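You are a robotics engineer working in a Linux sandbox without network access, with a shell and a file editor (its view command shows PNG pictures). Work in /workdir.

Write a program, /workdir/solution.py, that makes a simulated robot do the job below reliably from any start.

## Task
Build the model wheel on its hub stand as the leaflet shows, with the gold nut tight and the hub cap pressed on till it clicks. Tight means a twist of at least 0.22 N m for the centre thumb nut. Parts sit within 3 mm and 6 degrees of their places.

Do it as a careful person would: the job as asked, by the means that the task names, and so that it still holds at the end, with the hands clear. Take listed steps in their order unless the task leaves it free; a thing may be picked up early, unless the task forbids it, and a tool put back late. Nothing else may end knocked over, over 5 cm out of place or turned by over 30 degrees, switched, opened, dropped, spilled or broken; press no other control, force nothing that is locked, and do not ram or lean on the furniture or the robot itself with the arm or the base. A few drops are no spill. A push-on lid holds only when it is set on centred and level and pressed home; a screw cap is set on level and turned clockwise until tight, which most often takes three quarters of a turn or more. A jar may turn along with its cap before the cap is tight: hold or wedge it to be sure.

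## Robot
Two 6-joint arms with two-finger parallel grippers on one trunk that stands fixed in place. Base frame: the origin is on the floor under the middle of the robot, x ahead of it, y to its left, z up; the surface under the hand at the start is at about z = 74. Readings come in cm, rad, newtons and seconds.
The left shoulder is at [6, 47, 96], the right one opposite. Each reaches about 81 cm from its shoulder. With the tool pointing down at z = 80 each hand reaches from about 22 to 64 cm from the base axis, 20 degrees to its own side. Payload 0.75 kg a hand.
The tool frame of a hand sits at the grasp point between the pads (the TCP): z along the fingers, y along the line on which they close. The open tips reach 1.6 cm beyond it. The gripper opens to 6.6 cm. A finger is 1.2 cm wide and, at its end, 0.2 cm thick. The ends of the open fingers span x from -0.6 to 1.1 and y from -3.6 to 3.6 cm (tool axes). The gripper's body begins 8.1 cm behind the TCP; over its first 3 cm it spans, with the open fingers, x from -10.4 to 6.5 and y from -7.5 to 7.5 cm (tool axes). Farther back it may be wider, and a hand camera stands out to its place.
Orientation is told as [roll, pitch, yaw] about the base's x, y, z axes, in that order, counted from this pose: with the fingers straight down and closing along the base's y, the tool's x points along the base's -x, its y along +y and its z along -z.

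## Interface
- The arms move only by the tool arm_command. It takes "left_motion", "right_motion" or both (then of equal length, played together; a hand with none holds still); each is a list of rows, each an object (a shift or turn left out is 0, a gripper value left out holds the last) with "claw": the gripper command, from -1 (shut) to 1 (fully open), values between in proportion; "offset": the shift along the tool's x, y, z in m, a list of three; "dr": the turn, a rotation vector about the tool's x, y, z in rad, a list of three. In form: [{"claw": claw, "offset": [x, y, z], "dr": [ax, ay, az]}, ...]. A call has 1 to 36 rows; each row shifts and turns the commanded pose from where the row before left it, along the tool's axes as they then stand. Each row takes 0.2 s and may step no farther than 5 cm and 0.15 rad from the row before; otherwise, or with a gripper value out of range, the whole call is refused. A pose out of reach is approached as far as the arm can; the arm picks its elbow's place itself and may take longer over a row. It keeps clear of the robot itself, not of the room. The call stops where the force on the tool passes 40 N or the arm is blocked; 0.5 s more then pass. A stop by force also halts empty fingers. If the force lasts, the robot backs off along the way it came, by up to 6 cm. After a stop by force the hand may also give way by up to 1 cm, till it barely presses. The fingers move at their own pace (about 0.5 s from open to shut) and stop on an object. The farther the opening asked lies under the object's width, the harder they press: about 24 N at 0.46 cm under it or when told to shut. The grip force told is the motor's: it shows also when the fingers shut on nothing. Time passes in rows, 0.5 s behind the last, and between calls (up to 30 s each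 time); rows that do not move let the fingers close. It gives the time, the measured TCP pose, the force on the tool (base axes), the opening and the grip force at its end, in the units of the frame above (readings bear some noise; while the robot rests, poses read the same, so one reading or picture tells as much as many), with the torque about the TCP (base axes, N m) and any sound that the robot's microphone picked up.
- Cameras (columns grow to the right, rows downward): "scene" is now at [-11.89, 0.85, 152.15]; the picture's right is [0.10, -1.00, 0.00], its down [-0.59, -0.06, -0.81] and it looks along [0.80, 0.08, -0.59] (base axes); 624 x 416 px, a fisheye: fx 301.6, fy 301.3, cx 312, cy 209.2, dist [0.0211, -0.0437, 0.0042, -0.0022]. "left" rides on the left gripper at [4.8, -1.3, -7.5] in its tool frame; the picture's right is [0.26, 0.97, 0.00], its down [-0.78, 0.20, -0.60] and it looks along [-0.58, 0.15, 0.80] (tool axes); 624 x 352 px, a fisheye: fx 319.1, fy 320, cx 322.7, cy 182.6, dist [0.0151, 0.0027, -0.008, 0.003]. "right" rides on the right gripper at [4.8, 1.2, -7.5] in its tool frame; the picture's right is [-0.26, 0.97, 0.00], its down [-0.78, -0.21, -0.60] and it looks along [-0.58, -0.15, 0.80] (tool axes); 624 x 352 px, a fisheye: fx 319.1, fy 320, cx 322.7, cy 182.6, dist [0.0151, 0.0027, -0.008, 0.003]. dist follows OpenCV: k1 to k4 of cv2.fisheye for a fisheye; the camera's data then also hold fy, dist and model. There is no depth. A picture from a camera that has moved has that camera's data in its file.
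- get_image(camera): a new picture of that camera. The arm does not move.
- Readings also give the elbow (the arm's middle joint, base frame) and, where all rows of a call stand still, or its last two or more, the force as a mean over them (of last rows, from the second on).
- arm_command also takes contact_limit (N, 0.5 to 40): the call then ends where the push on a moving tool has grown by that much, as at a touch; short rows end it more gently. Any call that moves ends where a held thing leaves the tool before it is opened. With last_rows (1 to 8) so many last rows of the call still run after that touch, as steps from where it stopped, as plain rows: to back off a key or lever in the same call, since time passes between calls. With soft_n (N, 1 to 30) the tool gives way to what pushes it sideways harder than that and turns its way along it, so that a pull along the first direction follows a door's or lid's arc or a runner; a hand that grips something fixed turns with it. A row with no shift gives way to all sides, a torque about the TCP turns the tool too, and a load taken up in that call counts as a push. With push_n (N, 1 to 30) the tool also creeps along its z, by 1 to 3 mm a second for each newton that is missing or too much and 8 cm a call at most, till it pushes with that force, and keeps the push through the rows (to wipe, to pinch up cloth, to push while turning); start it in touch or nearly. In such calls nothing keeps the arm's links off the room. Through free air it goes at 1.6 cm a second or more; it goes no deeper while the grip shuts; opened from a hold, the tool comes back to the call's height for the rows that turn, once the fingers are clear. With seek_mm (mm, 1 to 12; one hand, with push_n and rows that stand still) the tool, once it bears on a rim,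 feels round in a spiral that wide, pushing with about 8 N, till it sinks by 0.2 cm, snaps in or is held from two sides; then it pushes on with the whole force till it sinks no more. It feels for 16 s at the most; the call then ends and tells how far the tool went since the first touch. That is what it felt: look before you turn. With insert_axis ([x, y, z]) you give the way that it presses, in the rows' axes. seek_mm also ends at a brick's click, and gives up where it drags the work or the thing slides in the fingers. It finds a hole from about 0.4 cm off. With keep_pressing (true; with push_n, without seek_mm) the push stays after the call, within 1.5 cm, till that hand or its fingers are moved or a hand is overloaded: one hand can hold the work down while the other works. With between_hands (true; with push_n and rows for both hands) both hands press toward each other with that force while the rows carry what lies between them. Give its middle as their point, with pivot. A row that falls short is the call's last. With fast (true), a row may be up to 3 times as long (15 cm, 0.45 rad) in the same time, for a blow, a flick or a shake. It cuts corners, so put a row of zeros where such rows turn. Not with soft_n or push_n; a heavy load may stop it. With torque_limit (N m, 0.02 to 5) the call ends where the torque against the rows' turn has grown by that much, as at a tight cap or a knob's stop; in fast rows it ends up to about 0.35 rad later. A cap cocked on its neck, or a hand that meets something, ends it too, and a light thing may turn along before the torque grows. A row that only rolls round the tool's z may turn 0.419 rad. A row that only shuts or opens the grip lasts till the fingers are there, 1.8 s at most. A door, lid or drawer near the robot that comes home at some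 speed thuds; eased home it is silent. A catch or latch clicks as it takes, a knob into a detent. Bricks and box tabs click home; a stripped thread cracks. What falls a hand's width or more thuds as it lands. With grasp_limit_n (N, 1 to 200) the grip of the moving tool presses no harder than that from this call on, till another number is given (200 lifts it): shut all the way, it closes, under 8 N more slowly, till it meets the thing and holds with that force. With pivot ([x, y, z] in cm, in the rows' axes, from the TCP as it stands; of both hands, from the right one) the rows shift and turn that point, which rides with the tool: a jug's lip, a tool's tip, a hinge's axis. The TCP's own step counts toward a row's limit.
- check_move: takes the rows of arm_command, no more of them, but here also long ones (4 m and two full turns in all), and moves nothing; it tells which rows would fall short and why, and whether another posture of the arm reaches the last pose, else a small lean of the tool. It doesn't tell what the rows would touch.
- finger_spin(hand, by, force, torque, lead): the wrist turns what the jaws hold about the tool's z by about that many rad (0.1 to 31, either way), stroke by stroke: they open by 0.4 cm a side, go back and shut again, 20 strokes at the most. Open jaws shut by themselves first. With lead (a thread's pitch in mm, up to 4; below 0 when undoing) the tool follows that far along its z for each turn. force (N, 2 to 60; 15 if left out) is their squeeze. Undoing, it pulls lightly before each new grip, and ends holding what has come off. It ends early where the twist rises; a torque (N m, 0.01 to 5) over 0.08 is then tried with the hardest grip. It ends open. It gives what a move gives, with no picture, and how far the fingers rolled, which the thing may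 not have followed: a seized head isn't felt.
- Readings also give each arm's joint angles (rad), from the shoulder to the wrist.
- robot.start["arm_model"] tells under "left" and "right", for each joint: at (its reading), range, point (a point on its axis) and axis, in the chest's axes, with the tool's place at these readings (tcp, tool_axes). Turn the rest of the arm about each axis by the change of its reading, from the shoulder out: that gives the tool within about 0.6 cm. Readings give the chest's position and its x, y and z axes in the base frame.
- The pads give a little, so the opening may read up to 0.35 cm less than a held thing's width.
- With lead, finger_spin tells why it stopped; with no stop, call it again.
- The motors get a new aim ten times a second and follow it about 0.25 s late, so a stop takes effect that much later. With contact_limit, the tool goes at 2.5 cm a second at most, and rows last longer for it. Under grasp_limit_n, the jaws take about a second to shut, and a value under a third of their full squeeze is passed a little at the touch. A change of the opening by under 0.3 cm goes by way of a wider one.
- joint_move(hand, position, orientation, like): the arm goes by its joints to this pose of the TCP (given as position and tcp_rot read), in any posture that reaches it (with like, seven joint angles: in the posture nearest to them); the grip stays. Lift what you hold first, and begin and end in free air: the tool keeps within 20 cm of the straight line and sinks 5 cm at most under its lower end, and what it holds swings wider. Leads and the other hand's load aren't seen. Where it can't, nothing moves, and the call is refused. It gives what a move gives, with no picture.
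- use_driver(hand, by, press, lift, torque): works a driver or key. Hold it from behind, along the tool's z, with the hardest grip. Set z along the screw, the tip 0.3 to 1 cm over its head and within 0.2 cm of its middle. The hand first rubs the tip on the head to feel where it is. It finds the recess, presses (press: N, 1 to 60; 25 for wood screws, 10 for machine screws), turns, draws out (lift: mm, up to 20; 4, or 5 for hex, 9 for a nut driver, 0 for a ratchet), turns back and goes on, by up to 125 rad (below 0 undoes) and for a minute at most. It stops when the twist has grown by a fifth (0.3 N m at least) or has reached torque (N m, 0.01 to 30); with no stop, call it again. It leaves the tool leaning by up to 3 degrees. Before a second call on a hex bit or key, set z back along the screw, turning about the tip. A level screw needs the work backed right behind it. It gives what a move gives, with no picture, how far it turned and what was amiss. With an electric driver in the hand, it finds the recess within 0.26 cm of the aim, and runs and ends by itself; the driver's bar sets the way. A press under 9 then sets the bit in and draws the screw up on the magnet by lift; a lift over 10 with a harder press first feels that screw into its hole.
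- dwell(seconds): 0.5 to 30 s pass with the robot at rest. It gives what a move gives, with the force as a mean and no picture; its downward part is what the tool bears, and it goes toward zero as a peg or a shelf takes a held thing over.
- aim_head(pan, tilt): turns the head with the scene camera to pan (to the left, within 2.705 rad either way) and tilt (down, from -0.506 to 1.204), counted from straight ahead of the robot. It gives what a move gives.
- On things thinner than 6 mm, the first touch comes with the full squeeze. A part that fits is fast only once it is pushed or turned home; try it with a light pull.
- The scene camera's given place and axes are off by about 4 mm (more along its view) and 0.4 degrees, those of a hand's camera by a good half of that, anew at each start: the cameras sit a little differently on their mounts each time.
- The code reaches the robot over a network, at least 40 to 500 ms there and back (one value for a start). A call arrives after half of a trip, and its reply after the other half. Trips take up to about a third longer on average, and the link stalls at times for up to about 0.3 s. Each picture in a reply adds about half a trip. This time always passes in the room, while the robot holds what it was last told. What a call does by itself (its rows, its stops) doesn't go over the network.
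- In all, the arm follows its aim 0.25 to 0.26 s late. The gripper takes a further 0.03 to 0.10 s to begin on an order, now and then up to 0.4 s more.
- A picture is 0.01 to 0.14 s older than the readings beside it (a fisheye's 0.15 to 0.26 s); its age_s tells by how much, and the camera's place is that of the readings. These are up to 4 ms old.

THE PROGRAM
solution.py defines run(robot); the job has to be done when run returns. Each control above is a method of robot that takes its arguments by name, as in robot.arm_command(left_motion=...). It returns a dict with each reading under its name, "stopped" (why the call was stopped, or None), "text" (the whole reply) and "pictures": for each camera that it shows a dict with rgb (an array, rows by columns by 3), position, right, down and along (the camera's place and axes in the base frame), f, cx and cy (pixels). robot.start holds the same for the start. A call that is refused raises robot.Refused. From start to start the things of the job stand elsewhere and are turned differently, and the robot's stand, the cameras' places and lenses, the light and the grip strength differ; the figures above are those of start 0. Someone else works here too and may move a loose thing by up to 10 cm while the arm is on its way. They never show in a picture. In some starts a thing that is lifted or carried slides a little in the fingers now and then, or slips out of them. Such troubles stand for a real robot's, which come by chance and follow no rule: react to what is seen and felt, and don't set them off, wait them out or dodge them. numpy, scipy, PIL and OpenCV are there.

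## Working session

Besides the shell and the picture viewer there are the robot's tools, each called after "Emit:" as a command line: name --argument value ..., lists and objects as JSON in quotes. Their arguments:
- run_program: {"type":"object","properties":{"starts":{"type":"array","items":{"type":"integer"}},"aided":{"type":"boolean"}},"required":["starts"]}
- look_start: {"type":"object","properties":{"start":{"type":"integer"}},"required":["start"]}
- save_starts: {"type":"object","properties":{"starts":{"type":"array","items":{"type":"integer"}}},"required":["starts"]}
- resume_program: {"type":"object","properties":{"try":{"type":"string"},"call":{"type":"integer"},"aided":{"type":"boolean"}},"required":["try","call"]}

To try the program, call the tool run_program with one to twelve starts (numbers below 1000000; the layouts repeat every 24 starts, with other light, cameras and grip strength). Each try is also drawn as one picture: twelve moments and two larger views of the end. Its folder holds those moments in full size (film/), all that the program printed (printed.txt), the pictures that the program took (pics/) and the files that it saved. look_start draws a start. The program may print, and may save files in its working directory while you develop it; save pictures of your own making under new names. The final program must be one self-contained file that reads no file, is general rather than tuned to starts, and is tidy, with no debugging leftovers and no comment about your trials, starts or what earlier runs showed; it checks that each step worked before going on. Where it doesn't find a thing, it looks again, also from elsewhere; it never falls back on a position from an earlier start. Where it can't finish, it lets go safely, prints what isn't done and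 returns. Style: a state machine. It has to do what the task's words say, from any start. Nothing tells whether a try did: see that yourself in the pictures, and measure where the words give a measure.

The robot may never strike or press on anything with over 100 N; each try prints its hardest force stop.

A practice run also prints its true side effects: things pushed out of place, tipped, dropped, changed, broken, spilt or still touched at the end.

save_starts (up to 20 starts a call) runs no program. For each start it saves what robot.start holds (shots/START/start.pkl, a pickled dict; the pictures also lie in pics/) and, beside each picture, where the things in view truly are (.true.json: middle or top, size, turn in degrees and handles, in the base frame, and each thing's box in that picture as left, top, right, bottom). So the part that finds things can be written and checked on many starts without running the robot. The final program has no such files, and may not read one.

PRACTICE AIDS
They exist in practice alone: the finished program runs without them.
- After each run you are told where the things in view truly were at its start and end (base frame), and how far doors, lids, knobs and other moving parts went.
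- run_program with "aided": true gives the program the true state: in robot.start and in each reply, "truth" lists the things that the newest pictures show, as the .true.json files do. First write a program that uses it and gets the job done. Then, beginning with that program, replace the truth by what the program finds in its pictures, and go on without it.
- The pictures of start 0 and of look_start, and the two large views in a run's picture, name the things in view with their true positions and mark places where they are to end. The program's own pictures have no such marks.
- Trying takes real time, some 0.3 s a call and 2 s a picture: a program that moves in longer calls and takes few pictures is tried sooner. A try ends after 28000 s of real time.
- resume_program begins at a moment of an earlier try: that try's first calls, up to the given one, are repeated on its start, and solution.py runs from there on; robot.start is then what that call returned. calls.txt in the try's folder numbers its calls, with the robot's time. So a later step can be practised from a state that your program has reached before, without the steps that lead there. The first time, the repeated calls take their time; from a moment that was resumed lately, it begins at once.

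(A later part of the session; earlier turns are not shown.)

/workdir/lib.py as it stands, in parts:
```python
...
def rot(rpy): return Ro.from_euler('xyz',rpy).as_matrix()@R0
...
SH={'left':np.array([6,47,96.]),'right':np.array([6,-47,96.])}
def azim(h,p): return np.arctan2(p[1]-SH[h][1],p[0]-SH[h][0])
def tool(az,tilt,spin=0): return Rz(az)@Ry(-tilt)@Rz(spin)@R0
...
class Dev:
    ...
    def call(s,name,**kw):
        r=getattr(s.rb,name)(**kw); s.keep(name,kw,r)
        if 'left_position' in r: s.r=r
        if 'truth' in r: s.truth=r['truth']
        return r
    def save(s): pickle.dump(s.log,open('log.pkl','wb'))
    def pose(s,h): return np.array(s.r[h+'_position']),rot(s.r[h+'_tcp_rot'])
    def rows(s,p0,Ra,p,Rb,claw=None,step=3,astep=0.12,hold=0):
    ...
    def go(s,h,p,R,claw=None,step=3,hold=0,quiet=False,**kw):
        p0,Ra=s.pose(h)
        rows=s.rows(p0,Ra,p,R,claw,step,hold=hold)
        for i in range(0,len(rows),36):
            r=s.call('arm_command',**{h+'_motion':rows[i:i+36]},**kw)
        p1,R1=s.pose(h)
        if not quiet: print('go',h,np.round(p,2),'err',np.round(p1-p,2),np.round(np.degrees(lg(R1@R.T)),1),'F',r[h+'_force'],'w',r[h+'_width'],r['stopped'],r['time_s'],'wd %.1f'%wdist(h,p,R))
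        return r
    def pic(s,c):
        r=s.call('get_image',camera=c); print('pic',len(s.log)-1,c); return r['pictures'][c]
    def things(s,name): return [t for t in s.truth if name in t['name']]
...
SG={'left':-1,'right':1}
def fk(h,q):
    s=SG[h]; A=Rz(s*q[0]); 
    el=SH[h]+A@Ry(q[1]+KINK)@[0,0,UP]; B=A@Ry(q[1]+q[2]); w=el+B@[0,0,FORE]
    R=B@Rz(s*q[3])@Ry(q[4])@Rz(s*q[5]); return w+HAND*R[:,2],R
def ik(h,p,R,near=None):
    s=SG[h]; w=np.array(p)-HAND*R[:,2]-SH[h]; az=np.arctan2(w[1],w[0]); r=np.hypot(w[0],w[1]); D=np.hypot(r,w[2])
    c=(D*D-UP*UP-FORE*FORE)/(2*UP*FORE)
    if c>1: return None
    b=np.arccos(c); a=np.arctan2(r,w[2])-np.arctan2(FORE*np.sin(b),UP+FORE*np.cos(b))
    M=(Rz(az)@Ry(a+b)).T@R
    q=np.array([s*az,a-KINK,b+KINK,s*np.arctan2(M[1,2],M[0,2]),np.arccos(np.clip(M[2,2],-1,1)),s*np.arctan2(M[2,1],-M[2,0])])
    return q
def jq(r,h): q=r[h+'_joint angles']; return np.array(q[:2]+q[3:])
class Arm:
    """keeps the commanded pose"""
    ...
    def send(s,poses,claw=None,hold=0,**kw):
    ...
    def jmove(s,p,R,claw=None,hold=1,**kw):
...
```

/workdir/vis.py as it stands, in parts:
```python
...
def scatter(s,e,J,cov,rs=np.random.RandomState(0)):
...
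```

View /workdir/v/a.png

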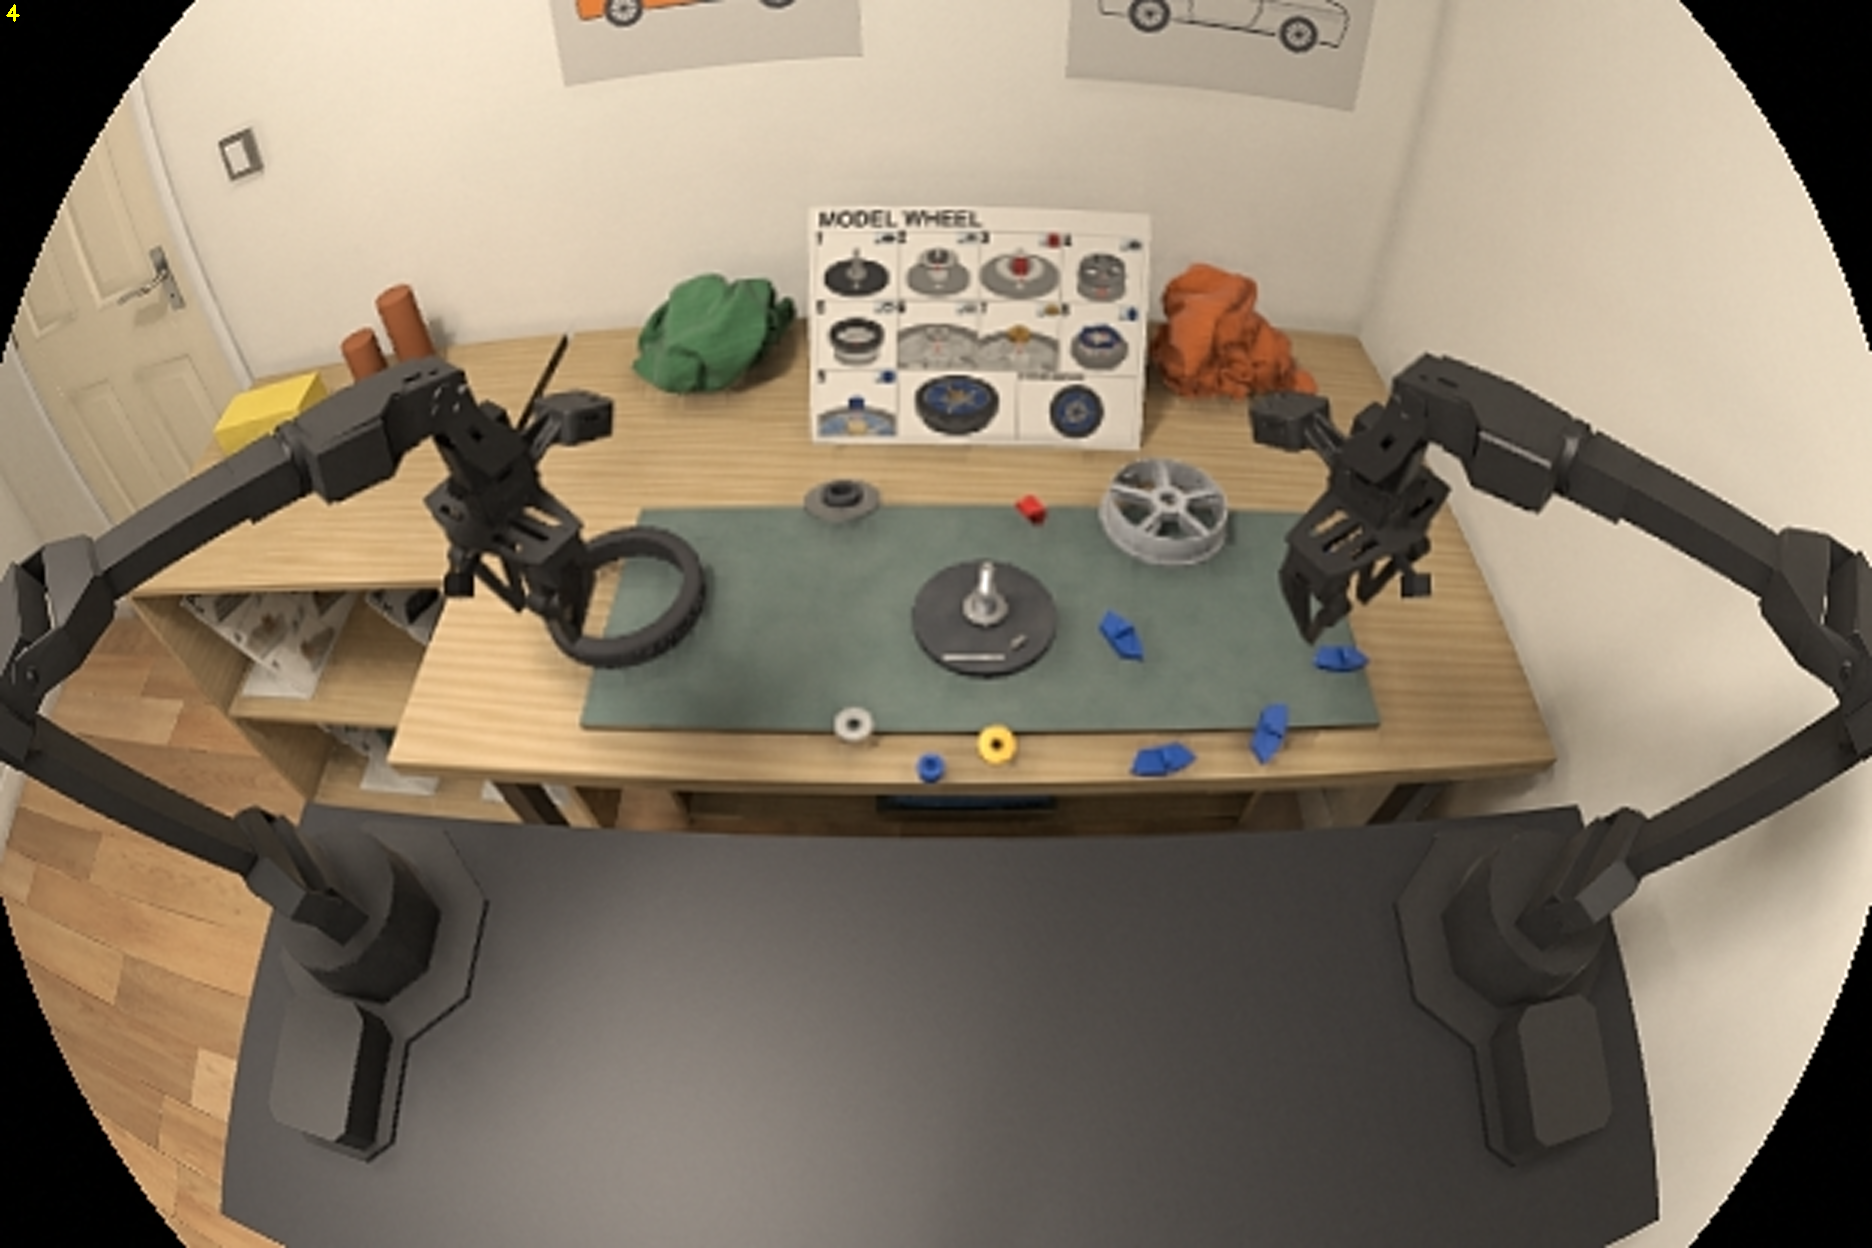

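```bash
cd /workdir && python - <<'E'
import pickle
L=pickle.load(open('runs/007_start9/log.pkl','rb')); print([l[2].get('head pan, tilt') for l in L[:12]])
E
cat > solution.py <<'E'
import sys; sys.path.insert(0,'/workdir')
from lib import *
def run(robot):
    d=Dev(robot)
    try: main(d)
    finally: d.save()
def main(d):
    T={t['name']:np.array(t['centre']) for t in d.truth}
    A={h:Arm(d,h) for h in SH}
    for h in SH: A[h].jmove(np.array([33,-47*SG[h],108.]),tool(0,0))
    d.call('aim_head',pan=0,tilt=0.9); d.pic('scene')
    S=T.get('hub stand',np.array([45,0,79.])); rs=np.random.RandomState(int(abs(T.get('wheel rim',S)[0]*100)))
    for h in SH:
        a=A[h]; az=azim(h,S)
        for dist,tl,z in ((rs.uniform(35,50),rs.uniform(-.1,.2),96),(rs.uniform(54,60),rs.uniform(.15,.4),90)):
            p=SH[h]+dist*np.array([np.cos(az),np.sin(az),0]); p[2]=z
            a.jmove(p,tool(az,tl,rs.uniform(-1,1)),hold=1); d.pic(h)
            q0=ik(h,a.p,a.R)
            for k in range(9):
                q=q0+rs.uniform(-1,1,6)*np.array([.02,.035,.025,.03,.03,.03])
                qa=ik(h,a.p,a.R); n=rs.choice([1,2,4])
                a.send([fk(h,qa+(q-qa)*(i+1)/n) for i in range(n)],hold=rs.choice([0,0,2]))
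        a.jmove(np.array([33,-47*SG[h],108.]),tool(0,0))
E
sed -i "s/print('pic',len(s.log)-1,c); //" lib.py
```

```text
[[0.262, 1.131], [0.262, 1.131], [0.262, 1.131], [0.0, 0.899], None, [0.0, 0.899], [0.0, 0.899], None, [0.0, 0.899], [0.0, 0.899], None, [0.0, 0.899]]
```

Emit:
run_program --starts '[24,25,26,27,28,29,30,31,32,33,34,35]' --aided true

```text
start 24: the program ran to its end; ended at 83 s after 50 calls; force stops 0; side effects: none; picture: runs/008_start24/film.png
truly, at the start (base frame, cm): brake disc middle [52.7, 24.5, 76.0], turned -10.0 degrees; brake caliper middle [38.6, -11.4, 76.4], turned 120.0 degrees; wheel rim middle [54.9, -18.8, 77.0], turned 119.0 degrees; model tyre middle [35.1, 34.2, 76.9], turned 173.0 degrees; spacer collar middle [59.3, 6.0, 75.5], turned 145.0 degrees; spoke insert middle [50.1, -39.3, 76.2], turned -93.0 degrees; spoke insert middle [29.6, -43.0, 75.7], turned 1.0 degrees; spoke insert middle [27.2, -24.3, 75.9], turned -142.0 degrees; spoke insert middle [34.8, -42.7, 75.7], turned 16.0 degrees; spoke insert middle [39.2, -33.8, 76.2], turned -154.0 degrees; centre thumb nut middle [63.6, 18.3, 74.6], turned -162.0 degrees; hub cap middle [31.2, 15.0, 76.0], turned 19.0 degrees; hub stand middle [41.5, 0.5, 79.4], turned -90.0 degrees; wheel board middle [43.5, 0.5, 74.6], turned -90.0 degrees
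truly, at the end (base frame, cm): brake disc middle [52.7, 24.5, 76.0], turned -10.0 degrees; brake caliper middle [38.6, -11.4, 76.4], turned 120.0 degrees; wheel rim middle [54.9, -18.8, 77.0], turned 119.0 degrees; model tyre middle [35.1, 34.2, 76.9], turned 173.0 degrees; spacer collar middle [59.3, 6.0, 75.5], turned 145.0 degrees; spoke insert middle [50.1, -39.3, 76.2], turned -93.0 degrees; spoke insert middle [29.6, -43.0, 75.7], turned 1.0 degrees; spoke insert middle [27.2, -24.3, 75.9], turned -142.0 degrees; spoke insert middle [34.8, -42.7, 75.7], turned 16.0 degrees; spoke insert middle [39.2, -33.8, 76.2], turned -154.0 degrees; centre thumb nut middle [63.6, 18.3, 74.6], turned -162.0 degrees; hub cap middle [31.2, 15.0, 76.0], turned 19.0 degrees

start 25: the program ran to its end; ended at 72 s after 50 calls; force stops 0; side effects: none; picture: runs/008_start25/film.png
truly, at the start (base frame, cm): brake disc middle [56.5, 19.7, 76.0], turned 3.0 degrees; brake caliper middle [54.9, 7.9, 76.4], turned -85.0 degrees; wheel rim middle [50.0, -20.0, 77.0], turned -90.0 degrees; model tyre middle [35.4, 35.7, 76.9], turned -93.0 degrees; spacer collar middle [52.5, 29.0, 75.6], turned 95.0 degrees; spoke insert middle [35.6, 14.1, 76.2], turned -8.0 degrees; spoke insert middle [31.4, -25.3, 76.2], turned 82.0 degrees; spoke insert middle [31.3, -43.5, 75.0], turned 67.0 degrees; spoke insert middle [26.7, -17.8, 75.6], turned 178.0 degrees; spoke insert middle [50.7, -35.2, 76.2], turned 47.0 degrees; centre thumb nut middle [29.3, 15.5, 75.8], turned -71.0 degrees; hub cap middle [61.5, 11.6, 74.8], turned -131.0 degrees; hub stand middle [41.5, 0.5, 79.4], turned -90.0 degrees; wheel board middle [43.5, 0.5, 74.6], turned -90.0 degrees
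truly, at the end (base frame, cm): brake disc middle [56.5, 19.7, 76.0], turned 3.0 degrees; brake caliper middle [54.9, 7.9, 76.4], turned -85.0 degrees; wheel rim middle [50.0, -20.0, 77.0], turned -90.0 degrees; model tyre middle [35.4, 35.7, 76.9], turned -93.0 degrees; spacer collar middle [52.5, 29.0, 75.6], turned 95.0 degrees; spoke insert middle [35.6, 14.1, 76.2], turned -8.0 degrees; spoke insert middle [31.4, -25.3, 76.2], turned 82.0 degrees; spoke insert middle [31.3, -43.5, 75.0], turned 67.0 degrees; spoke insert middle [26.7, -17.8, 75.6], turned 178.0 degrees; spoke insert middle [50.7, -35.2, 76.2], turned 47.0 degrees; centre thumb nut middle [29.3, 15.5, 75.8], turned -71.0 degrees; hub cap middle [61.5, 11.6, 74.8], turned -131.0 degrees

start 26: the program ran to its end; ended at 64 s after 50 calls; force stops 0; side effects: none; picture: runs/008_start26/film.png
truly, at the start (base frame, cm): brake disc middle [56.4, 28.5, 76.0], turned 92.0 degrees; brake caliper middle [29.5, 14.7, 76.4], turned -22.0 degrees; wheel rim middle [50.0, -20.0, 77.0], turned -90.0 degrees; model tyre middle [39.0, 31.0, 76.9], turned -90.0 degrees; spacer collar middle [63.4, 5.0, 74.4], turned 100.0 degrees; spoke insert middle [54.2, -7.0, 76.2], turned -175.0 degrees; spoke insert middle [30.1, -0.4, 76.2], turned -173.0 degrees; spoke insert middle [50.1, -33.4, 76.2], turned 26.0 degrees; spoke insert middle [29.5, -20.9, 76.2], turned 96.0 degrees; spoke insert middle [39.8, -36.2, 76.2], turned -17.0 degrees; centre thumb nut middle [63.0, -8.7, 74.6], turned -68.0 degrees; hub cap middle [52.3, 8.1, 76.0], turned -108.0 degrees; hub stand middle [41.5, 0.5, 79.4], turned -90.0 degrees; wheel board middle [43.5, 0.5, 74.6], turned -90.0 degrees
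truly, at the end (base frame, cm): brake disc middle [56.4, 28.5, 76.0], turned 92.0 degrees; brake caliper middle [29.5, 14.7, 76.4], turned -22.0 degrees; wheel rim middle [50.0, -20.0, 77.0], turned -90.0 degrees; model tyre middle [39.0, 31.0, 76.9], turned -90.0 degrees; spacer collar middle [63.4, 5.0, 74.4], turned 100.0 degrees; spoke insert middle [54.2, -7.0, 76.2], turned -175.0 degrees; spoke insert middle [30.1, -0.4, 76.2], turned -173.0 degrees; spoke insert middle [50.1, -33.4, 76.2], turned 26.0 degrees; spoke insert middle [29.5, -20.9, 76.2], turned 96.0 degrees; spoke insert middle [39.8, -36.2, 76.2], turned -17.0 degrees; centre thumb nut middle [63.0, -8.7, 74.6], turned -68.0 degrees; hub cap middle [52.3, 8.1, 76.0], turned -108.0 degrees

start 27: the program ran to its end; ended at 82 s after 50 calls; force stops 0; side effects: none; picture: runs/008_start27/film.png
truly, at the start (base frame, cm): brake disc middle [50.4, 4.1, 76.0], turned 94.0 degrees; brake caliper middle [33.2, -10.3, 76.4], turned 41.0 degrees; wheel rim middle [62.0, -27.6, 77.0], turned -90.0 degrees; model tyre middle [45.5, 30.6, 76.9], turned 177.0 degrees; spacer collar middle [58.2, 14.0, 75.6], turned 98.0 degrees; spoke insert middle [60.7, -7.7, 76.2], turned 131.0 degrees; spoke insert middle [30.5, -24.3, 75.0], turned 179.0 degrees; spoke insert middle [30.8, -35.4, 75.0], turned -7.0 degrees; spoke insert middle [42.4, -26.6, 76.2], turned -83.0 degrees; spoke insert middle [46.4, -39.1, 76.2], turned 75.0 degrees; centre thumb nut middle [62.0, 5.3, 75.8], turned -25.0 degrees; hub cap middle [52.8, -49.6, 76.0], turned 91.0 degrees; hub stand middle [46.5, -9.5, 79.4], turned -90.0 degrees; wheel board middle [48.5, -9.5, 74.6], turned -90.0 degrees
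truly, at the end (base frame, cm): brake disc middle [50.4, 4.1, 76.0], turned 94.0 degrees; brake caliper middle [33.2, -10.3, 76.4], turned 41.0 degrees; wheel rim middle [62.0, -27.6, 77.0], turned -90.0 degrees; model tyre middle [45.5, 30.6, 76.9], turned 177.0 degrees; spacer collar middle [58.2, 14.0, 75.6], turned 98.0 degrees; spoke insert middle [60.7, -7.7, 76.2], turned 131.0 degrees; spoke insert middle [30.5, -24.3, 75.0], turned 179.0 degrees; spoke insert middle [30.8, -35.4, 75.0], turned -7.0 degrees; spoke insert middle [42.4, -26.6, 76.2], turned -83.0 degrees; spoke insert middle [46.4, -39.1, 76.2], turned 75.0 degrees; centre thumb nut middle [62.0, 5.3, 75.8], turned -25.0 degrees; hub cap middle [52.8, -49.6, 76.0], turned 91.0 degrees

start 28: the program ran to its end; ended at 70 s after 50 calls; force stops 0; side effects: none; picture: runs/008_start28/film.png
truly, at the start (base frame, cm): brake disc middle [61.8, 19.0, 76.0], turned 123.0 degrees; brake caliper middle [37.9, 10.9, 76.4], turned 69.0 degrees; wheel rim middle [55.0, -25.0, 77.0], turned -90.0 degrees; model tyre middle [43.3, 30.0, 76.9], turned 81.0 degrees; spacer collar middle [63.4, 8.6, 75.6], turned -41.0 degrees; spoke insert middle [30.5, -17.1, 75.0], turned -21.0 degrees; spoke insert middle [34.4, -25.8, 76.2], turned 105.0 degrees; spoke insert middle [32.3, -34.4, 76.0], turned -32.0 degrees; spoke insert middle [37.5, -44.7, 76.2], turned 86.0 degrees; spoke insert middle [41.6, -17.6, 76.2], turned 74.0 degrees; centre thumb nut middle [53.3, 7.4, 75.8], turned 155.0 degrees; hub cap middle [63.1, -7.7, 76.0], turned -139.0 degrees; hub stand middle [46.5, -4.5, 79.4], turned -90.0 degrees; wheel board middle [48.5, -4.5, 74.6], turned -90.0 degrees
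truly, at the end (base frame, cm): brake disc middle [61.8, 19.0, 76.0], turned 123.0 degrees; brake caliper middle [37.9, 10.9, 76.4], turned 69.0 degrees; wheel rim middle [55.0, -25.0, 77.0], turned -90.0 degrees; model tyre middle [43.3, 30.0, 76.9], turned 81.0 degrees; spacer collar middle [63.4, 8.6, 75.6], turned -41.0 degrees; spoke insert middle [30.5, -17.1, 75.0], turned -21.0 degrees; spoke insert middle [34.4, -25.8, 76.2], turned 105.0 degrees; spoke insert middle [32.3, -34.4, 76.0], turned -32.0 degrees; spoke insert middle [37.5, -44.7, 76.2], turned 86.0 degrees; spoke insert middle [41.6, -17.6, 76.2], turned 74.0 degrees; centre thumb nut middle [53.3, 7.4, 75.8], turned 155.0 degrees; hub cap middle [63.1, -7.7, 76.0], turned -139.0 degrees

start 29: the program ran to its end; ended at 71 s after 50 calls; force stops 0; side effects: none; picture: runs/008_start29/film.png
truly, at the start (base frame, cm): brake disc middle [54.7, 21.0, 76.0], turned -6.0 degrees; brake caliper middle [31.2, 11.9, 76.4], turned 97.0 degrees; wheel rim middle [51.4, -19.3, 77.0], turned 75.0 degrees; model tyre middle [36.1, 39.5, 76.9], turned -12.0 degrees; spacer collar middle [54.0, 0.9, 75.6], turned 85.0 degrees; spoke insert middle [33.7, -12.1, 76.2], turned 37.0 degrees; spoke insert middle [32.8, -41.7, 75.7], turned 105.0 degrees; spoke insert middle [37.2, -22.3, 76.2], turned -146.0 degrees; spoke insert middle [26.1, -30.4, 75.0], turned 11.0 degrees; spoke insert middle [51.5, -39.3, 76.2], turned -103.0 degrees; centre thumb nut middle [64.2, 7.3, 74.6], turned -45.0 degrees; hub cap middle [39.2, -31.6, 76.0], turned -49.0 degrees; hub stand middle [41.5, 0.5, 79.4], turned -90.0 degrees; wheel board middle [43.5, 0.5, 74.6], turned -90.0 degrees
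truly, at the end (base frame, cm): brake disc middle [54.7, 21.0, 76.0], turned -6.0 degrees; brake caliper middle [31.2, 11.9, 76.4], turned 97.0 degrees; wheel rim middle [51.4, -19.3, 77.0], turned 75.0 degrees; model tyre middle [36.1, 39.5, 76.9], turned -12.0 degrees; spacer collar middle [54.0, 0.9, 75.6], turned 85.0 degrees; spoke insert middle [33.7, -12.1, 76.2], turned 37.0 degrees; spoke insert middle [32.8, -41.7, 75.7], turned 105.0 degrees; spoke insert middle [37.2, -22.3, 76.2], turned -146.0 degrees; spoke insert middle [26.1, -30.4, 75.0], turned 11.0 degrees; spoke insert middle [51.5, -39.3, 76.2], turned -103.0 degrees; centre thumb nut middle [64.2, 7.3, 74.6], turned -45.0 degrees; hub cap middle [39.2, -31.6, 76.0], turned -49.0 degrees

start 30: the program ran to its end; ended at 69 s after 50 calls; force stops 0; side effects: none; picture: runs/008_start30/film.png
truly, at the start (base frame, cm): brake disc middle [68.9, 18.0, 76.0], turned 28.0 degrees; brake caliper middle [39.4, -2.5, 76.4], turned -1.0 degrees; wheel rim middle [57.8, -25.4, 77.0], turned 2.0 degrees; model tyre middle [45.8, 31.7, 76.9], turned -157.0 degrees; spacer collar middle [35.6, 14.1, 74.4], turned -45.0 degrees; spoke insert middle [42.3, -21.2, 76.2], turned -100.0 degrees; spoke insert middle [34.8, -19.7, 75.0], turned -173.0 degrees; spoke insert middle [37.5, -9.6, 76.1], turned 95.0 degrees; spoke insert middle [47.0, -44.8, 75.0], turned 149.0 degrees; spoke insert middle [57.2, -42.6, 75.7], turned 37.0 degrees; centre thumb nut middle [70.9, -18.5, 74.6], turned 90.0 degrees; hub cap middle [38.4, -26.6, 76.0], turned 176.0 degrees; hub stand middle [51.5, 0.5, 79.4], turned -90.0 degrees; wheel board middle [53.5, 0.5, 74.6], turned -90.0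 degrees
truly, at the end (base frame, cm): brake disc middle [68.9, 18.0, 76.0], turned 28.0 degrees; brake caliper middle [39.4, -2.5, 76.4], turned -1.0 degrees; wheel rim middle [57.8, -25.4, 77.0], turned 2.0 degrees; model tyre middle [45.8, 31.7, 76.9], turned -157.0 degrees; spacer collar middle [35.6, 14.1, 74.4], turned -45.0 degrees; spoke insert middle [42.3, -21.2, 76.2], turned -100.0 degrees; spoke insert middle [34.8, -19.7, 75.0], turned -173.0 degrees; spoke insert middle [37.5, -9.6, 76.1], turned 95.0 degrees; spoke insert middle [47.0, -44.8, 75.0], turned 149.0 degrees; spoke insert middle [57.2, -42.6, 75.7], turned 37.0 degrees; centre thumb nut middle [70.9, -18.5, 74.6], turned 90.0 degrees; hub cap middle [38.4, -26.6, 76.0], turned 176.0 degrees

start 31: the program ran to its end; ended at 70 s after 50 calls; force stops 0; side effects: none; picture: runs/008_start31/film.png
truly, at the start (base frame, cm): brake disc middle [61.6, 19.5, 76.0], turned 79.0 degrees; brake caliper middle [52.3, 11.1, 76.4], turned 114.0 degrees; wheel rim middle [54.3, -17.1, 77.0], turned -177.0 degrees; model tyre middle [40.1, 31.5, 76.9], turned -14.0 degrees; spacer collar middle [58.4, 29.0, 75.6], turned -48.0 degrees; spoke insert middle [59.3, -3.7, 76.2], turned -77.0 degrees; spoke insert middle [39.4, -28.4, 76.2], turned 77.0 degrees; spoke insert middle [30.9, -13.7, 75.0], turned 159.0 degrees; spoke insert middle [31.8, -38.9, 75.6], turned 176.0 degrees; spoke insert middle [61.3, -30.1, 76.2], turned -79.0 degrees; centre thumb nut middle [30.2, 6.2, 74.6], turned 20.0 degrees; hub cap middle [35.8, -3.6, 76.0], turned -38.0 degrees; hub stand middle [46.5, 0.5, 79.4], turned -90.0 degrees; wheel board middle [48.5, 0.5, 74.6], turned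 -90.0 degrees
truly, at the end (base frame, cm): brake disc middle [61.6, 19.5, 76.0], turned 79.0 degrees; brake caliper middle [52.3, 11.1, 76.4], turned 114.0 degrees; wheel rim middle [54.3, -17.1, 77.0], turned -177.0 degrees; model tyre middle [40.1, 31.5, 76.9], turned -14.0 degrees; spacer collar middle [58.4, 29.0, 75.6], turned -48.0 degrees; spoke insert middle [59.3, -3.7, 76.2], turned -77.0 degrees; spoke insert middle [39.4, -28.4, 76.2], turned 77.0 degrees; spoke insert middle [30.9, -13.7, 75.0], turned 159.0 degrees; spoke insert middle [31.8, -38.9, 75.6], turned 176.0 degrees; spoke insert middle [61.3, -30.1, 76.2], turned -79.0 degrees; centre thumb nut middle [30.2, 6.2, 74.6], turned 20.0 degrees; hub cap middle [35.8, -3.6, 76.0], turned -38.0 degrees

start 32: the program ran to its end; ended at 68 s after 50 calls; force stops 0; side effects: none; picture: runs/008_start32/film.png
truly, at the start (base frame, cm): brake disc middle [52.0, 19.0, 76.0], turned -90.0 degrees; brake caliper middle [54.3, -7.2, 76.4], turned -131.0 degrees; wheel rim middle [53.5, -19.5, 77.0], turned -166.0 degrees; model tyre middle [39.0, 31.0, 76.9], turned -90.0 degrees; spacer collar middle [37.8, -14.2, 75.6], turned -137.0 degrees; spoke insert middle [55.3, -35.0, 76.2], turned -129.0 degrees; spoke insert middle [40.0, -24.2, 76.2], turned -30.0 degrees; spoke insert middle [32.6, -32.4, 76.2], turned -157.0 degrees; spoke insert middle [35.7, -43.4, 75.0], turned -77.0 degrees; spoke insert middle [42.3, -36.1, 76.2], turned 62.0 degrees; centre thumb nut middle [31.0, -16.1, 75.8], turned 81.0 degrees; hub cap middle [51.3, 26.8, 76.0], turned -149.0 degrees; hub stand middle [41.5, 0.5, 79.4], turned -90.0 degrees; wheel board middle [43.5,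 0.5, 74.6], turned -90.0 degrees
truly, at the end (base frame, cm): brake disc middle [52.0, 19.0, 76.0], turned -90.0 degrees; brake caliper middle [54.3, -7.2, 76.4], turned -131.0 degrees; wheel rim middle [53.5, -19.5, 77.0], turned -166.0 degrees; model tyre middle [39.0, 31.0, 76.9], turned -90.0 degrees; spacer collar middle [37.8, -14.2, 75.6], turned -137.0 degrees; spoke insert middle [55.3, -35.0, 76.2], turned -129.0 degrees; spoke insert middle [40.0, -24.2, 76.2], turned -30.0 degrees; spoke insert middle [32.6, -32.4, 76.2], turned -157.0 degrees; spoke insert middle [35.7, -43.4, 75.0], turned -77.0 degrees; spoke insert middle [42.3, -36.1, 76.2], turned 62.0 degrees; centre thumb nut middle [31.0, -16.1, 75.8], turned 81.0 degrees; hub cap middle [51.3, 26.8, 76.0], turned -149.0 degrees

start 33: the program ran to its end; ended at 82 s after 50 calls; force stops 0; side effects: none; picture: runs/008_start33/film.png
truly, at the start (base frame, cm): brake disc middle [64.8, 11.7, 75.8], turned -88.0 degrees; brake caliper middle [61.6, -10.1, 76.4], turned -58.0 degrees; wheel rim middle [61.8, -26.1, 77.0], turned -2.0 degrees; model tyre middle [48.7, 34.6, 76.9], turned 146.0 degrees; spacer collar middle [33.1, 8.3, 75.6], turned -108.0 degrees; spoke insert middle [44.0, -18.6, 76.2], turned -64.0 degrees; spoke insert middle [40.9, -42.5, 76.2], turned -179.0 degrees; spoke insert middle [32.0, -32.4, 76.0], turned -114.0 degrees; spoke insert middle [29.8, -21.2, 75.0], turned -169.0 degrees; spoke insert middle [55.0, -44.5, 76.2], turned 12.0 degrees; centre thumb nut middle [31.3, -5.2, 75.2], turned -19.0 degrees; hub cap middle [28.9, 1.0, 74.8], turned -173.0 degrees; hub stand middle [46.5, -4.5, 79.4], turned -90.0 degrees;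 wheel board middle [48.5, -4.5, 74.6], turned -90.0 degrees
truly, at the end (base frame, cm): brake disc middle [64.8, 11.7, 75.8], turned -88.0 degrees; brake caliper middle [61.6, -10.1, 76.4], turned -58.0 degrees; wheel rim middle [61.8, -26.1, 77.0], turned -2.0 degrees; model tyre middle [48.7, 34.6, 76.9], turned 146.0 degrees; spacer collar middle [33.1, 8.3, 75.6], turned -108.0 degrees; spoke insert middle [44.0, -18.6, 76.2], turned -64.0 degrees; spoke insert middle [40.9, -42.5, 76.2], turned -179.0 degrees; spoke insert middle [32.0, -32.4, 76.0], turned -114.0 degrees; spoke insert middle [29.8, -21.2, 75.0], turned -169.0 degrees; spoke insert middle [55.0, -44.5, 76.2], turned 12.0 degrees; centre thumb nut middle [31.3, -5.2, 75.2], turned -19.0 degrees; hub cap middle [28.9, 1.0, 74.8], turned -173.0 degrees

start 34: the program ran to its end; ended at 82 s after 50 calls; force stops 0; side effects: none; picture: runs/008_start34/film.png
truly, at the start (base frame, cm): brake disc middle [50.5, 11.9, 76.0], turned -125.0 degrees; brake caliper middle [30.9, 14.6, 74.8], turned -7.0 degrees; wheel rim middle [61.4, -21.5, 77.0], turned -180.0 degrees; model tyre middle [48.4, 32.6, 76.9], turned 149.0 degrees; spacer collar middle [63.6, 9.0, 75.6], turned -27.0 degrees; spoke insert middle [30.0, -14.8, 75.0], turned -176.0 degrees; spoke insert middle [33.7, 0.8, 76.2], turned -34.0 degrees; spoke insert middle [60.3, -39.4, 76.2], turned 30.0 degrees; spoke insert middle [37.2, -49.9, 75.0], turned 29.0 degrees; spoke insert middle [42.7, -35.7, 76.2], turned -171.0 degrees; centre thumb nut middle [35.3, -23.5, 75.8], turned 28.0 degrees; hub cap middle [44.5, -18.3, 76.0], turned -62.0 degrees; hub stand middle [46.5, -4.5, 79.4], turned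 -90.0 degrees; wheel board middle [48.5, -4.5, 74.6], turned -90.0 degrees
truly, at the end (base frame, cm): brake disc middle [50.5, 11.9, 76.0], turned -125.0 degrees; brake caliper middle [30.9, 14.6, 74.8], turned -7.0 degrees; wheel rim middle [61.4, -21.5, 77.0], turned -180.0 degrees; model tyre middle [48.4, 32.6, 76.9], turned 149.0 degrees; spacer collar middle [63.6, 9.0, 75.6], turned -27.0 degrees; spoke insert middle [30.0, -14.8, 75.0], turned -176.0 degrees; spoke insert middle [33.7, 0.8, 76.2], turned -34.0 degrees; spoke insert middle [60.3, -39.4, 76.2], turned 30.0 degrees; spoke insert middle [37.2, -49.9, 75.0], turned 29.0 degrees; spoke insert middle [42.7, -35.7, 76.2], turned -171.0 degrees; centre thumb nut middle [35.3, -23.5, 75.8], turned 28.0 degrees; hub cap middle [44.5, -18.3, 76.0], turned -62.0 degrees

start 35: the program ran to its end; ended at 66 s after 50 calls; force stops 0; side effects: none; picture: runs/008_start35/film.png
truly, at the start (base frame, cm): brake disc middle [60.0, 10.3, 76.0], turned 21.0 degrees; brake caliper middle [35.8, 13.5, 76.4], turned -122.0 degrees; wheel rim middle [49.2, -23.2, 77.0], turned 176.0 degrees; model tyre middle [45.4, 34.9, 76.9], turned 161.0 degrees; spacer collar middle [59.7, -7.6, 75.6], turned 42.0 degrees; spoke insert middle [36.0, -18.8, 76.2], turned 50.0 degrees; spoke insert middle [31.6, -26.6, 75.9], turned -71.0 degrees; spoke insert middle [34.1, -9.3, 76.2], turned 167.0 degrees; spoke insert middle [52.3, -48.4, 75.0], turned -90.0 degrees; spoke insert middle [62.5, -30.8, 76.2], turned -37.0 degrees; centre thumb nut middle [46.3, 20.0, 75.8], turned 81.0 degrees; hub cap middle [67.5, -21.3, 74.8], turned -92.0 degrees; hub stand middle [46.5, -4.5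, 79.4], turned -90.0 degrees; wheel board middle [48.5, -4.5, 74.6], turned -90.0 degrees
truly, at the end (base frame, cm): brake disc middle [60.0, 10.3, 76.0], turned 21.0 degrees; brake caliper middle [35.8, 13.5, 76.4], turned -122.0 degrees; wheel rim middle [49.2, -23.2, 77.0], turned 176.0 degrees; model tyre middle [45.4, 34.9, 76.9], turned 161.0 degrees; spacer collar middle [59.7, -7.6, 75.6], turned 42.0 degrees; spoke insert middle [36.0, -18.8, 76.2], turned 50.0 degrees; spoke insert middle [31.6, -26.6, 75.9], turned -71.0 degrees; spoke insert middle [34.1, -9.3, 76.2], turned 167.0 degrees; spoke insert middle [52.3, -48.4, 75.0], turned -90.0 degrees; spoke insert middle [62.5, -30.8, 76.2], turned -37.0 degrees; centre thumb nut middle [46.3, 20.0, 75.8], turned 81.0 degrees; hub cap middle [67.5, -21.3, 74.8], turned -92.0 degrees
```

```bash
cd /workdir && cat > t11.py <<'E'
from lib import *
import matplotlib; matplotlib.use('Agg'); import matplotlib.pyplot as plt
D=[]
for s in range(24,36):
    L=pickle.load(open(f'runs/008_start{s}/log.pkl','rb')); prev=L[0][2]
    for n,k,r in L[1:]:
        if n!='arm_command': continue
        h,p,R=k['cmd']; g=lambda r:ik(h,np.array(r[h+'_position']),rot(r[h+'_tcp_rot']))
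        qc=ik(h,p,R); rows=k[h+'_motion']
        D.append((s,h=='left',len(rows),sum(1 for x in rows if not x),qc,jq(r,h),jq(prev,h),g(r))); prev=r
pickle.dump(D,open('fr.pkl','wb'))
S=np.array([d[0] for d in D]); H=np.array([d[1] for d in D]); hold=np.array([d[3] for d in D]); QC,Q,Q0,QG=[np.array([d[i] for d in D]) for i in (4,5,6,7)]
print((QG-Q).mean(0),(QG-Q).std(0))
f,ax=plt.subplots(3,6,figsize=(20,11))
for j in range(6):
    m=np.abs(Q-Q0).max(1)<0.1
    ax[0,j].scatter(1e3*(Q-Q0)[m,j],1e3*(QC-QG)[m,j],c=QC[m,1],s=8); ax[0,j].grid()
    m2=m&(S==24); ax[1,j].scatter(1e3*(Q-Q0)[m2,j],1e3*(QC-QG)[m2,j],c=(H*2+(QC[:,2]<1.4))[m2],cmap='jet',s=18); ax[1,j].grid()
    m3=m&(abs(Q-Q0)[:,j]>0.004); ax[2,j].scatter(S[m3]+.4*H[m3],1e3*(QC-QG)[m3,j],c=QC[m3,1],s=8); ax[2,j].grid()
plt.tight_layout(); plt.savefig('v/a.png',dpi=90)
E
python t11.py
```

```text
Traceback (most recent call last):
  File "/workdir/t11.py", line 2, in <module>
    import matplotlib; matplotlib.use('Agg'); import matplotlib.pyplot as plt
    ^^^^^^^^^^^^^^^^^
ModuleNotFoundError: No module named 'matplotlib'
```

View /workdir/v/a.png

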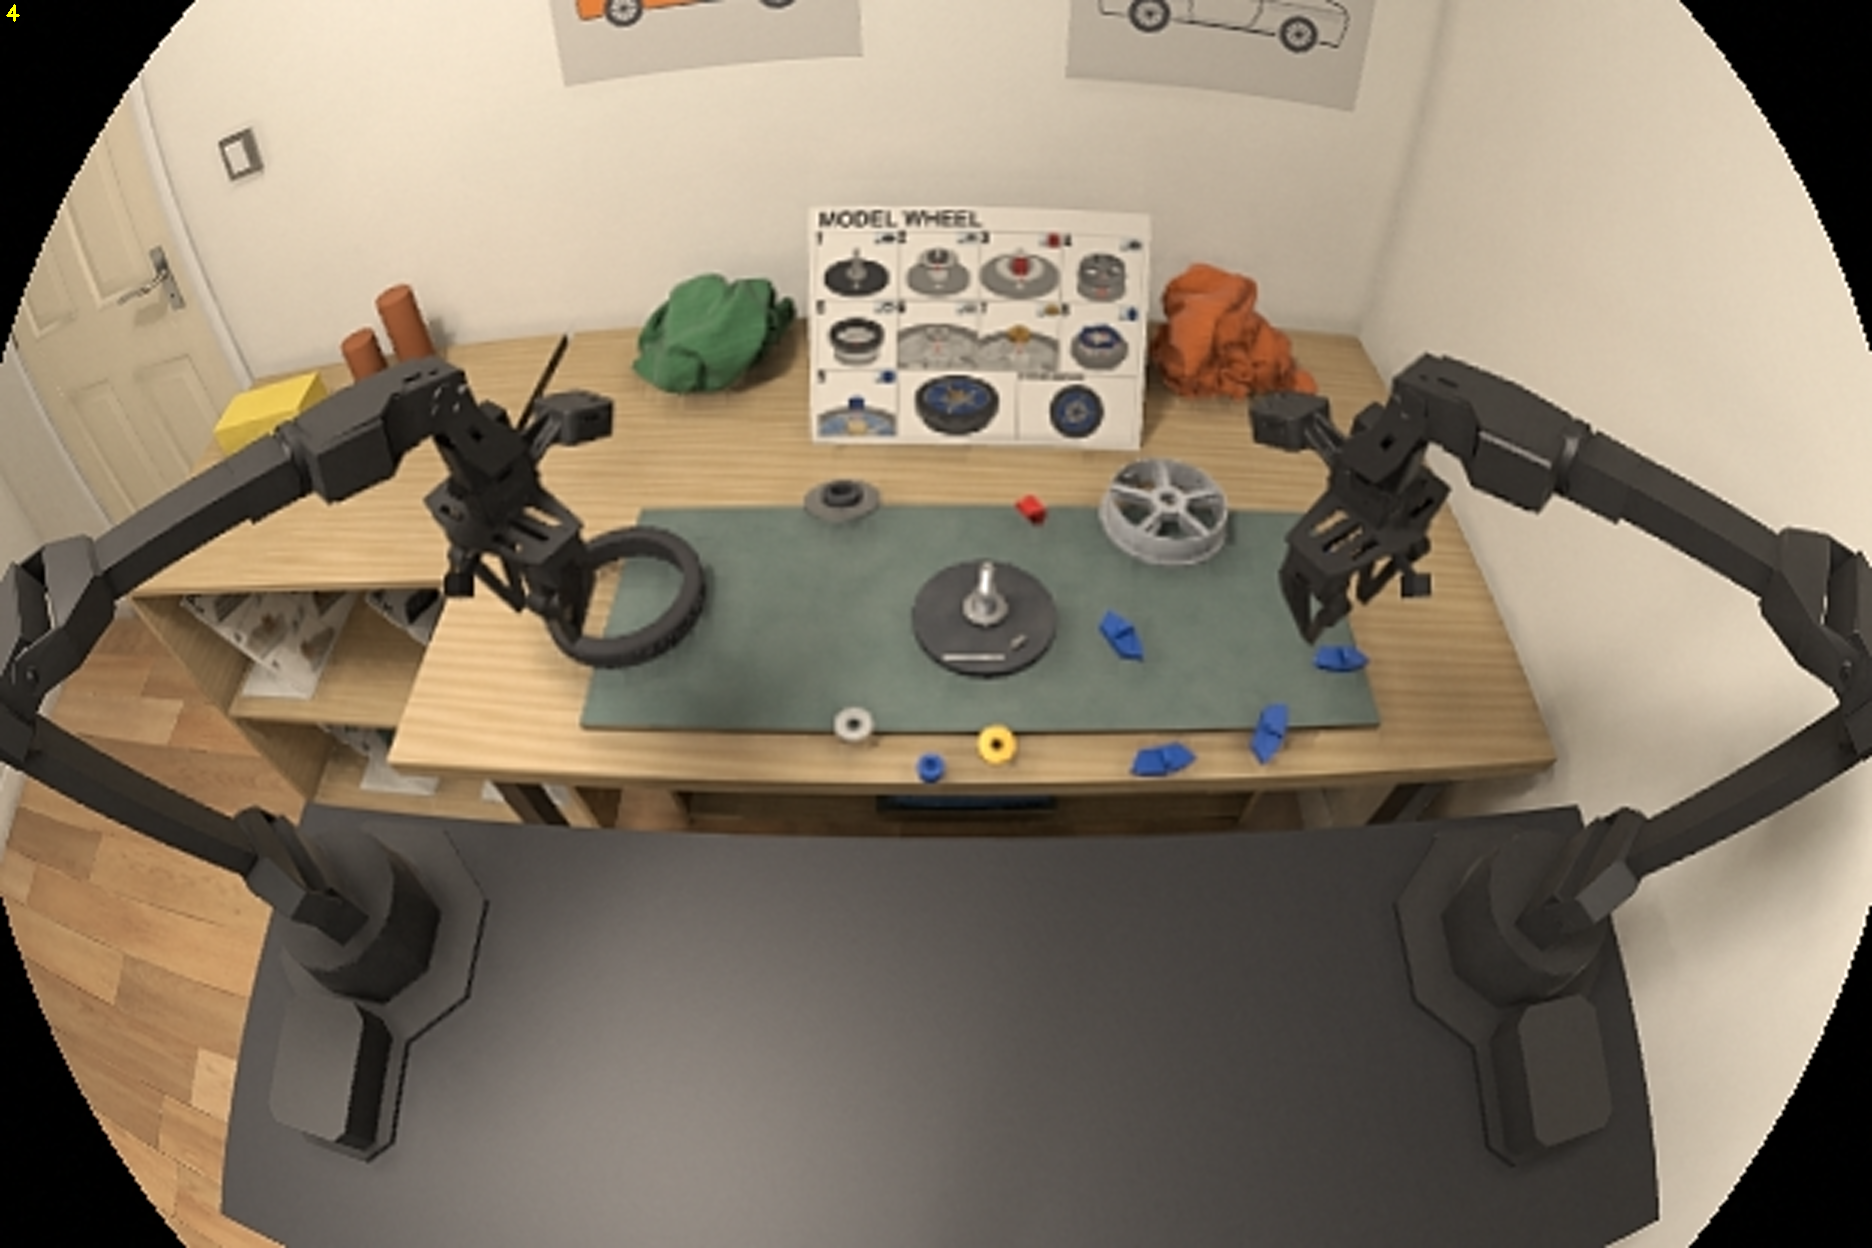

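```bash
cd /workdir && sed -i '/matplotlib/d; /^f,ax/,$d' t11.py && cat >> t11.py <<'E'
small=np.abs(Q-Q0).max(1)<0.1; lag=1e3*(QC-QG); mv=1e3*(Q-Q0)
for s in range(24,30):
  for h in (0,1):
    idx=np.nonzero(small&(S==s)&(H==h))[0]
    for g in (idx[:9],idx[9:18]):
        print(s,h,QC[g[0],1:3].round(1),' | '.join(' '.join(('%5.1f±%.1f'%(lag[g,j][m].mean(),lag[g,j][m].std()) if m.any() else '    -    ') for m in (mv[g,j]>2.5,mv[g,j]<-2.5)) for j in range(6)))
E
python t11.py
```

```text
[-2.31575694e-05 -4.78864503e-04  1.00924464e-03  6.95875966e-05
 -1.18007703e-03  7.33554678e-04] [0.00068425 0.00080989 0.00117878 0.00102577 0.00115498 0.00111917]
24 0 [0.5 1.1]   3.6±2.0  -2.5±0.8 |   7.5±1.9 -23.1±4.0 |   8.6±4.4  -1.9±3.1 |   6.4±1.1   0.1±1.0 |   0.3±1.5  -5.6±1.8 |   2.6±2.1  -4.3±1.0
24 0 [0.6 1.3]   1.7±0.3  -1.7±1.6 |   2.7±1.7 -31.1±1.6 |  11.4±2.3   2.7±3.2 |   7.7±1.8   0.8±2.4 |  -1.5±8.6 -10.3±1.6 |   1.3±3.3  -0.5±3.4
24 1 [0.3 1.5]   1.2±1.6  -3.9±2.9 |   7.9±2.3 -15.8±1.1 |   5.9±2.3  -8.2±3.2 |   3.3±1.9  -2.0±1.7 |   3.5±1.5  -0.9±3.6 |   0.9±1.9  -5.5±0.0
24 1 [0.6 1.2]   1.5±0.1  -0.3±0.8 |  -0.5±0.0 -20.8±0.0 |   6.7±6.7  -5.0±3.3 |   3.3±1.5  -2.3±2.1 |   0.6±2.1  -0.6±2.6 |   1.5±1.4  -3.0±1.1
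25 0 [0.1 1.8]   3.4±2.0  -2.1±2.2 |  11.3±1.7 -12.7±1.2 |   2.8±1.3  -5.4±1.2 |   1.7±1.8   1.0±1.7 |   1.1±2.5  -2.1±3.4 |   1.8±2.2  -0.4±1.7
25 0 [0.6 1.2]   1.0±1.4  -0.9±1.2 |   2.9±2.8 -22.9±0.0 |  12.6±1.5  -0.6±6.3 |   5.4±3.2  -0.1±3.9 |  -4.6±1.8  -7.1±4.2 |   1.5±2.6  -2.6±5.3
25 1 [0.2 1.7]   3.5±2.2  -1.4±0.7 |   7.1±3.8 -14.6±2.7 |  -2.8±2.5  -7.6±1.4 |  -2.5±1.9  -6.1±2.1 |   4.4±3.4   3.0±4.7 |   2.4±1.8   0.2±0.8
25 1 [0.8 0.9]   4.5±0.2  -1.5±2.3 |   2.1±6.6 -28.0±1.5 |  10.5±0.9   0.6±7.8 |  -2.3±1.2  -5.5±2.1 |  -1.0±4.1  -7.7±0.3 |   6.9±2.5  -3.5±4.5
26 0 [0.1 1.8]   4.2±0.6  -3.2±2.4 |   8.4±2.1 -13.8±0.2 |   3.4±1.9  -7.9±0.2 |  -1.6±3.0  -6.0±2.1 |   4.6±2.9  -1.3±3.8 |   3.4±1.8   2.4±2.6
26 0 [0.6 1.2]   1.1±0.2  -0.6±1.9 |   1.9±1.9 -29.0±0.2 |  12.4±2.8  -0.5±3.4 |   1.6±4.2  -3.1±2.5 |  -5.1±1.9  -7.0±3.1 |   0.4±3.3  -0.6±3.7
26 1 [0.2 1.7]   1.4±1.3  -4.2±0.2 |   6.3±3.7 -15.6±3.0 |   7.4±3.5  -7.4±4.0 |   7.4±1.3  -1.1±2.3 |   2.5±2.6  -1.7±4.9 |   2.7±5.1  -3.1±3.1
26 1 [0.8 0.9]   1.8±0.9  -1.3±0.8 |   0.9±1.8 -23.3±3.2 |   2.5±0.0   4.2±6.6 |   6.0±2.9   2.1±1.7 |  -3.5±3.5  -5.7±7.1 |   3.6±1.7  -3.2±1.7
27 0 [-0.   1.9]  -1.3±0.8  -4.0±1.1 |   9.1±3.3  -7.4±0.5 |   0.9±1.3  -4.9±3.7 |   3.2±2.1  -2.1±2.3 |   2.8±4.6   0.3±2.8 |  -2.8±1.0  -4.1±4.8
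27 0 [0.5 1.4]   0.6±0.8  -1.4±1.3 |   4.8±0.0 -20.9±0.0 |   5.5±1.4  -6.9±4.0 |   0.5±2.9  -0.3±1.9 |   5.7±5.5  -1.5±1.0 |  -0.1±5.5  -1.0±1.8
27 1 [0.4 1.4]   2.2±2.5  -1.3±0.4 |  10.8±0.9 -16.3±0.0 |   5.3±2.5  -5.7±1.7 |   3.5±2.0  -3.6±1.4 |   2.4±2.1  -3.1±2.3 |   5.5±5.7   2.4±2.4
27 1 [0.5 1.5]   1.2±2.6   1.2±1.6 |   7.5±2.0 -16.6±0.8 |   1.6±3.3  -8.7±5.9 |   0.5±0.8  -4.8±3.3 |   4.6±2.1  -2.7±4.3 |   9.8±0.0   6.7±2.0
28 0 [0.3 1.5]   3.5±1.9  -0.1±1.7 |   8.8±0.6 -19.5±1.8 |   5.5±1.0  -0.8±4.7 |  -3.7±2.4  -6.7±1.3 |   2.5±4.4  -4.7±2.0 |   2.4±3.2   1.4±3.0
28 0 [0.7 1. ]   1.4±1.1  -0.4±0.3 |   4.7±2.6 -32.8±0.0 |   9.1±3.3   1.1±1.5 |  -2.6±1.7  -9.6±0.5 |  -2.6±4.1  -9.1±5.1 |   4.7±2.4   1.3±1.2
28 1 [0.5 1.3]   2.8±1.3  -2.8±0.3 |   6.1±0.0 -23.8±0.0 |   7.0±0.0  -2.6±1.6 |   7.2±2.7  -0.1±2.5 |  -0.2±3.2  -4.1±2.8 |   2.3±1.0  -2.7±2.8
28 1 [0.5 1.4]   0.7±2.6  -4.5±1.1 |   4.2±0.2 -24.5±0.0 |   6.7±3.3  -6.6±5.2 |   9.5±1.2   6.3±1.9 |  -0.8±4.6  -6.0±3.0 |  -4.4±3.5  -8.1±2.2
29 0 [0.2 1.6]   1.4±2.2  -1.6±1.5 |   4.6±2.4 -23.0±0.0 |  10.5±2.2  -3.6±7.2 |   7.0±1.1   2.0±1.3 |   4.7±3.6  -2.7±2.7 |   1.1±1.2  -3.8±0.1
29 0 [0.5 1.3]   0.1±2.2  -0.9±2.3 |   6.8±3.2 -25.1±0.2 |   9.8±5.6  -5.1±4.4 |   6.1±2.4   3.9±3.6 |  -3.3±4.5  -9.0±4.4 |   0.3±1.4  -4.0±3.1
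29 1 [0.2 1.6]   1.6±1.0  -2.7±1.5 |  14.6±4.8 -10.3±0.9 |  -1.6±0.8 -17.5±5.0 |   4.1±1.7  -3.4±1.9 |   8.6±1.8   1.7±1.0 |   2.2±3.9  -2.8±2.5
29 1 [0.6 1.2]   2.0±1.6  -0.3±2.3 |   4.9±2.8 -19.3±0.0 |  -0.4±0.0   0.8±5.0 |   0.1±1.1  -1.1±2.3 |   0.9±5.7  -5.9±2.7 |   1.8±3.8   0.0±3.1
```

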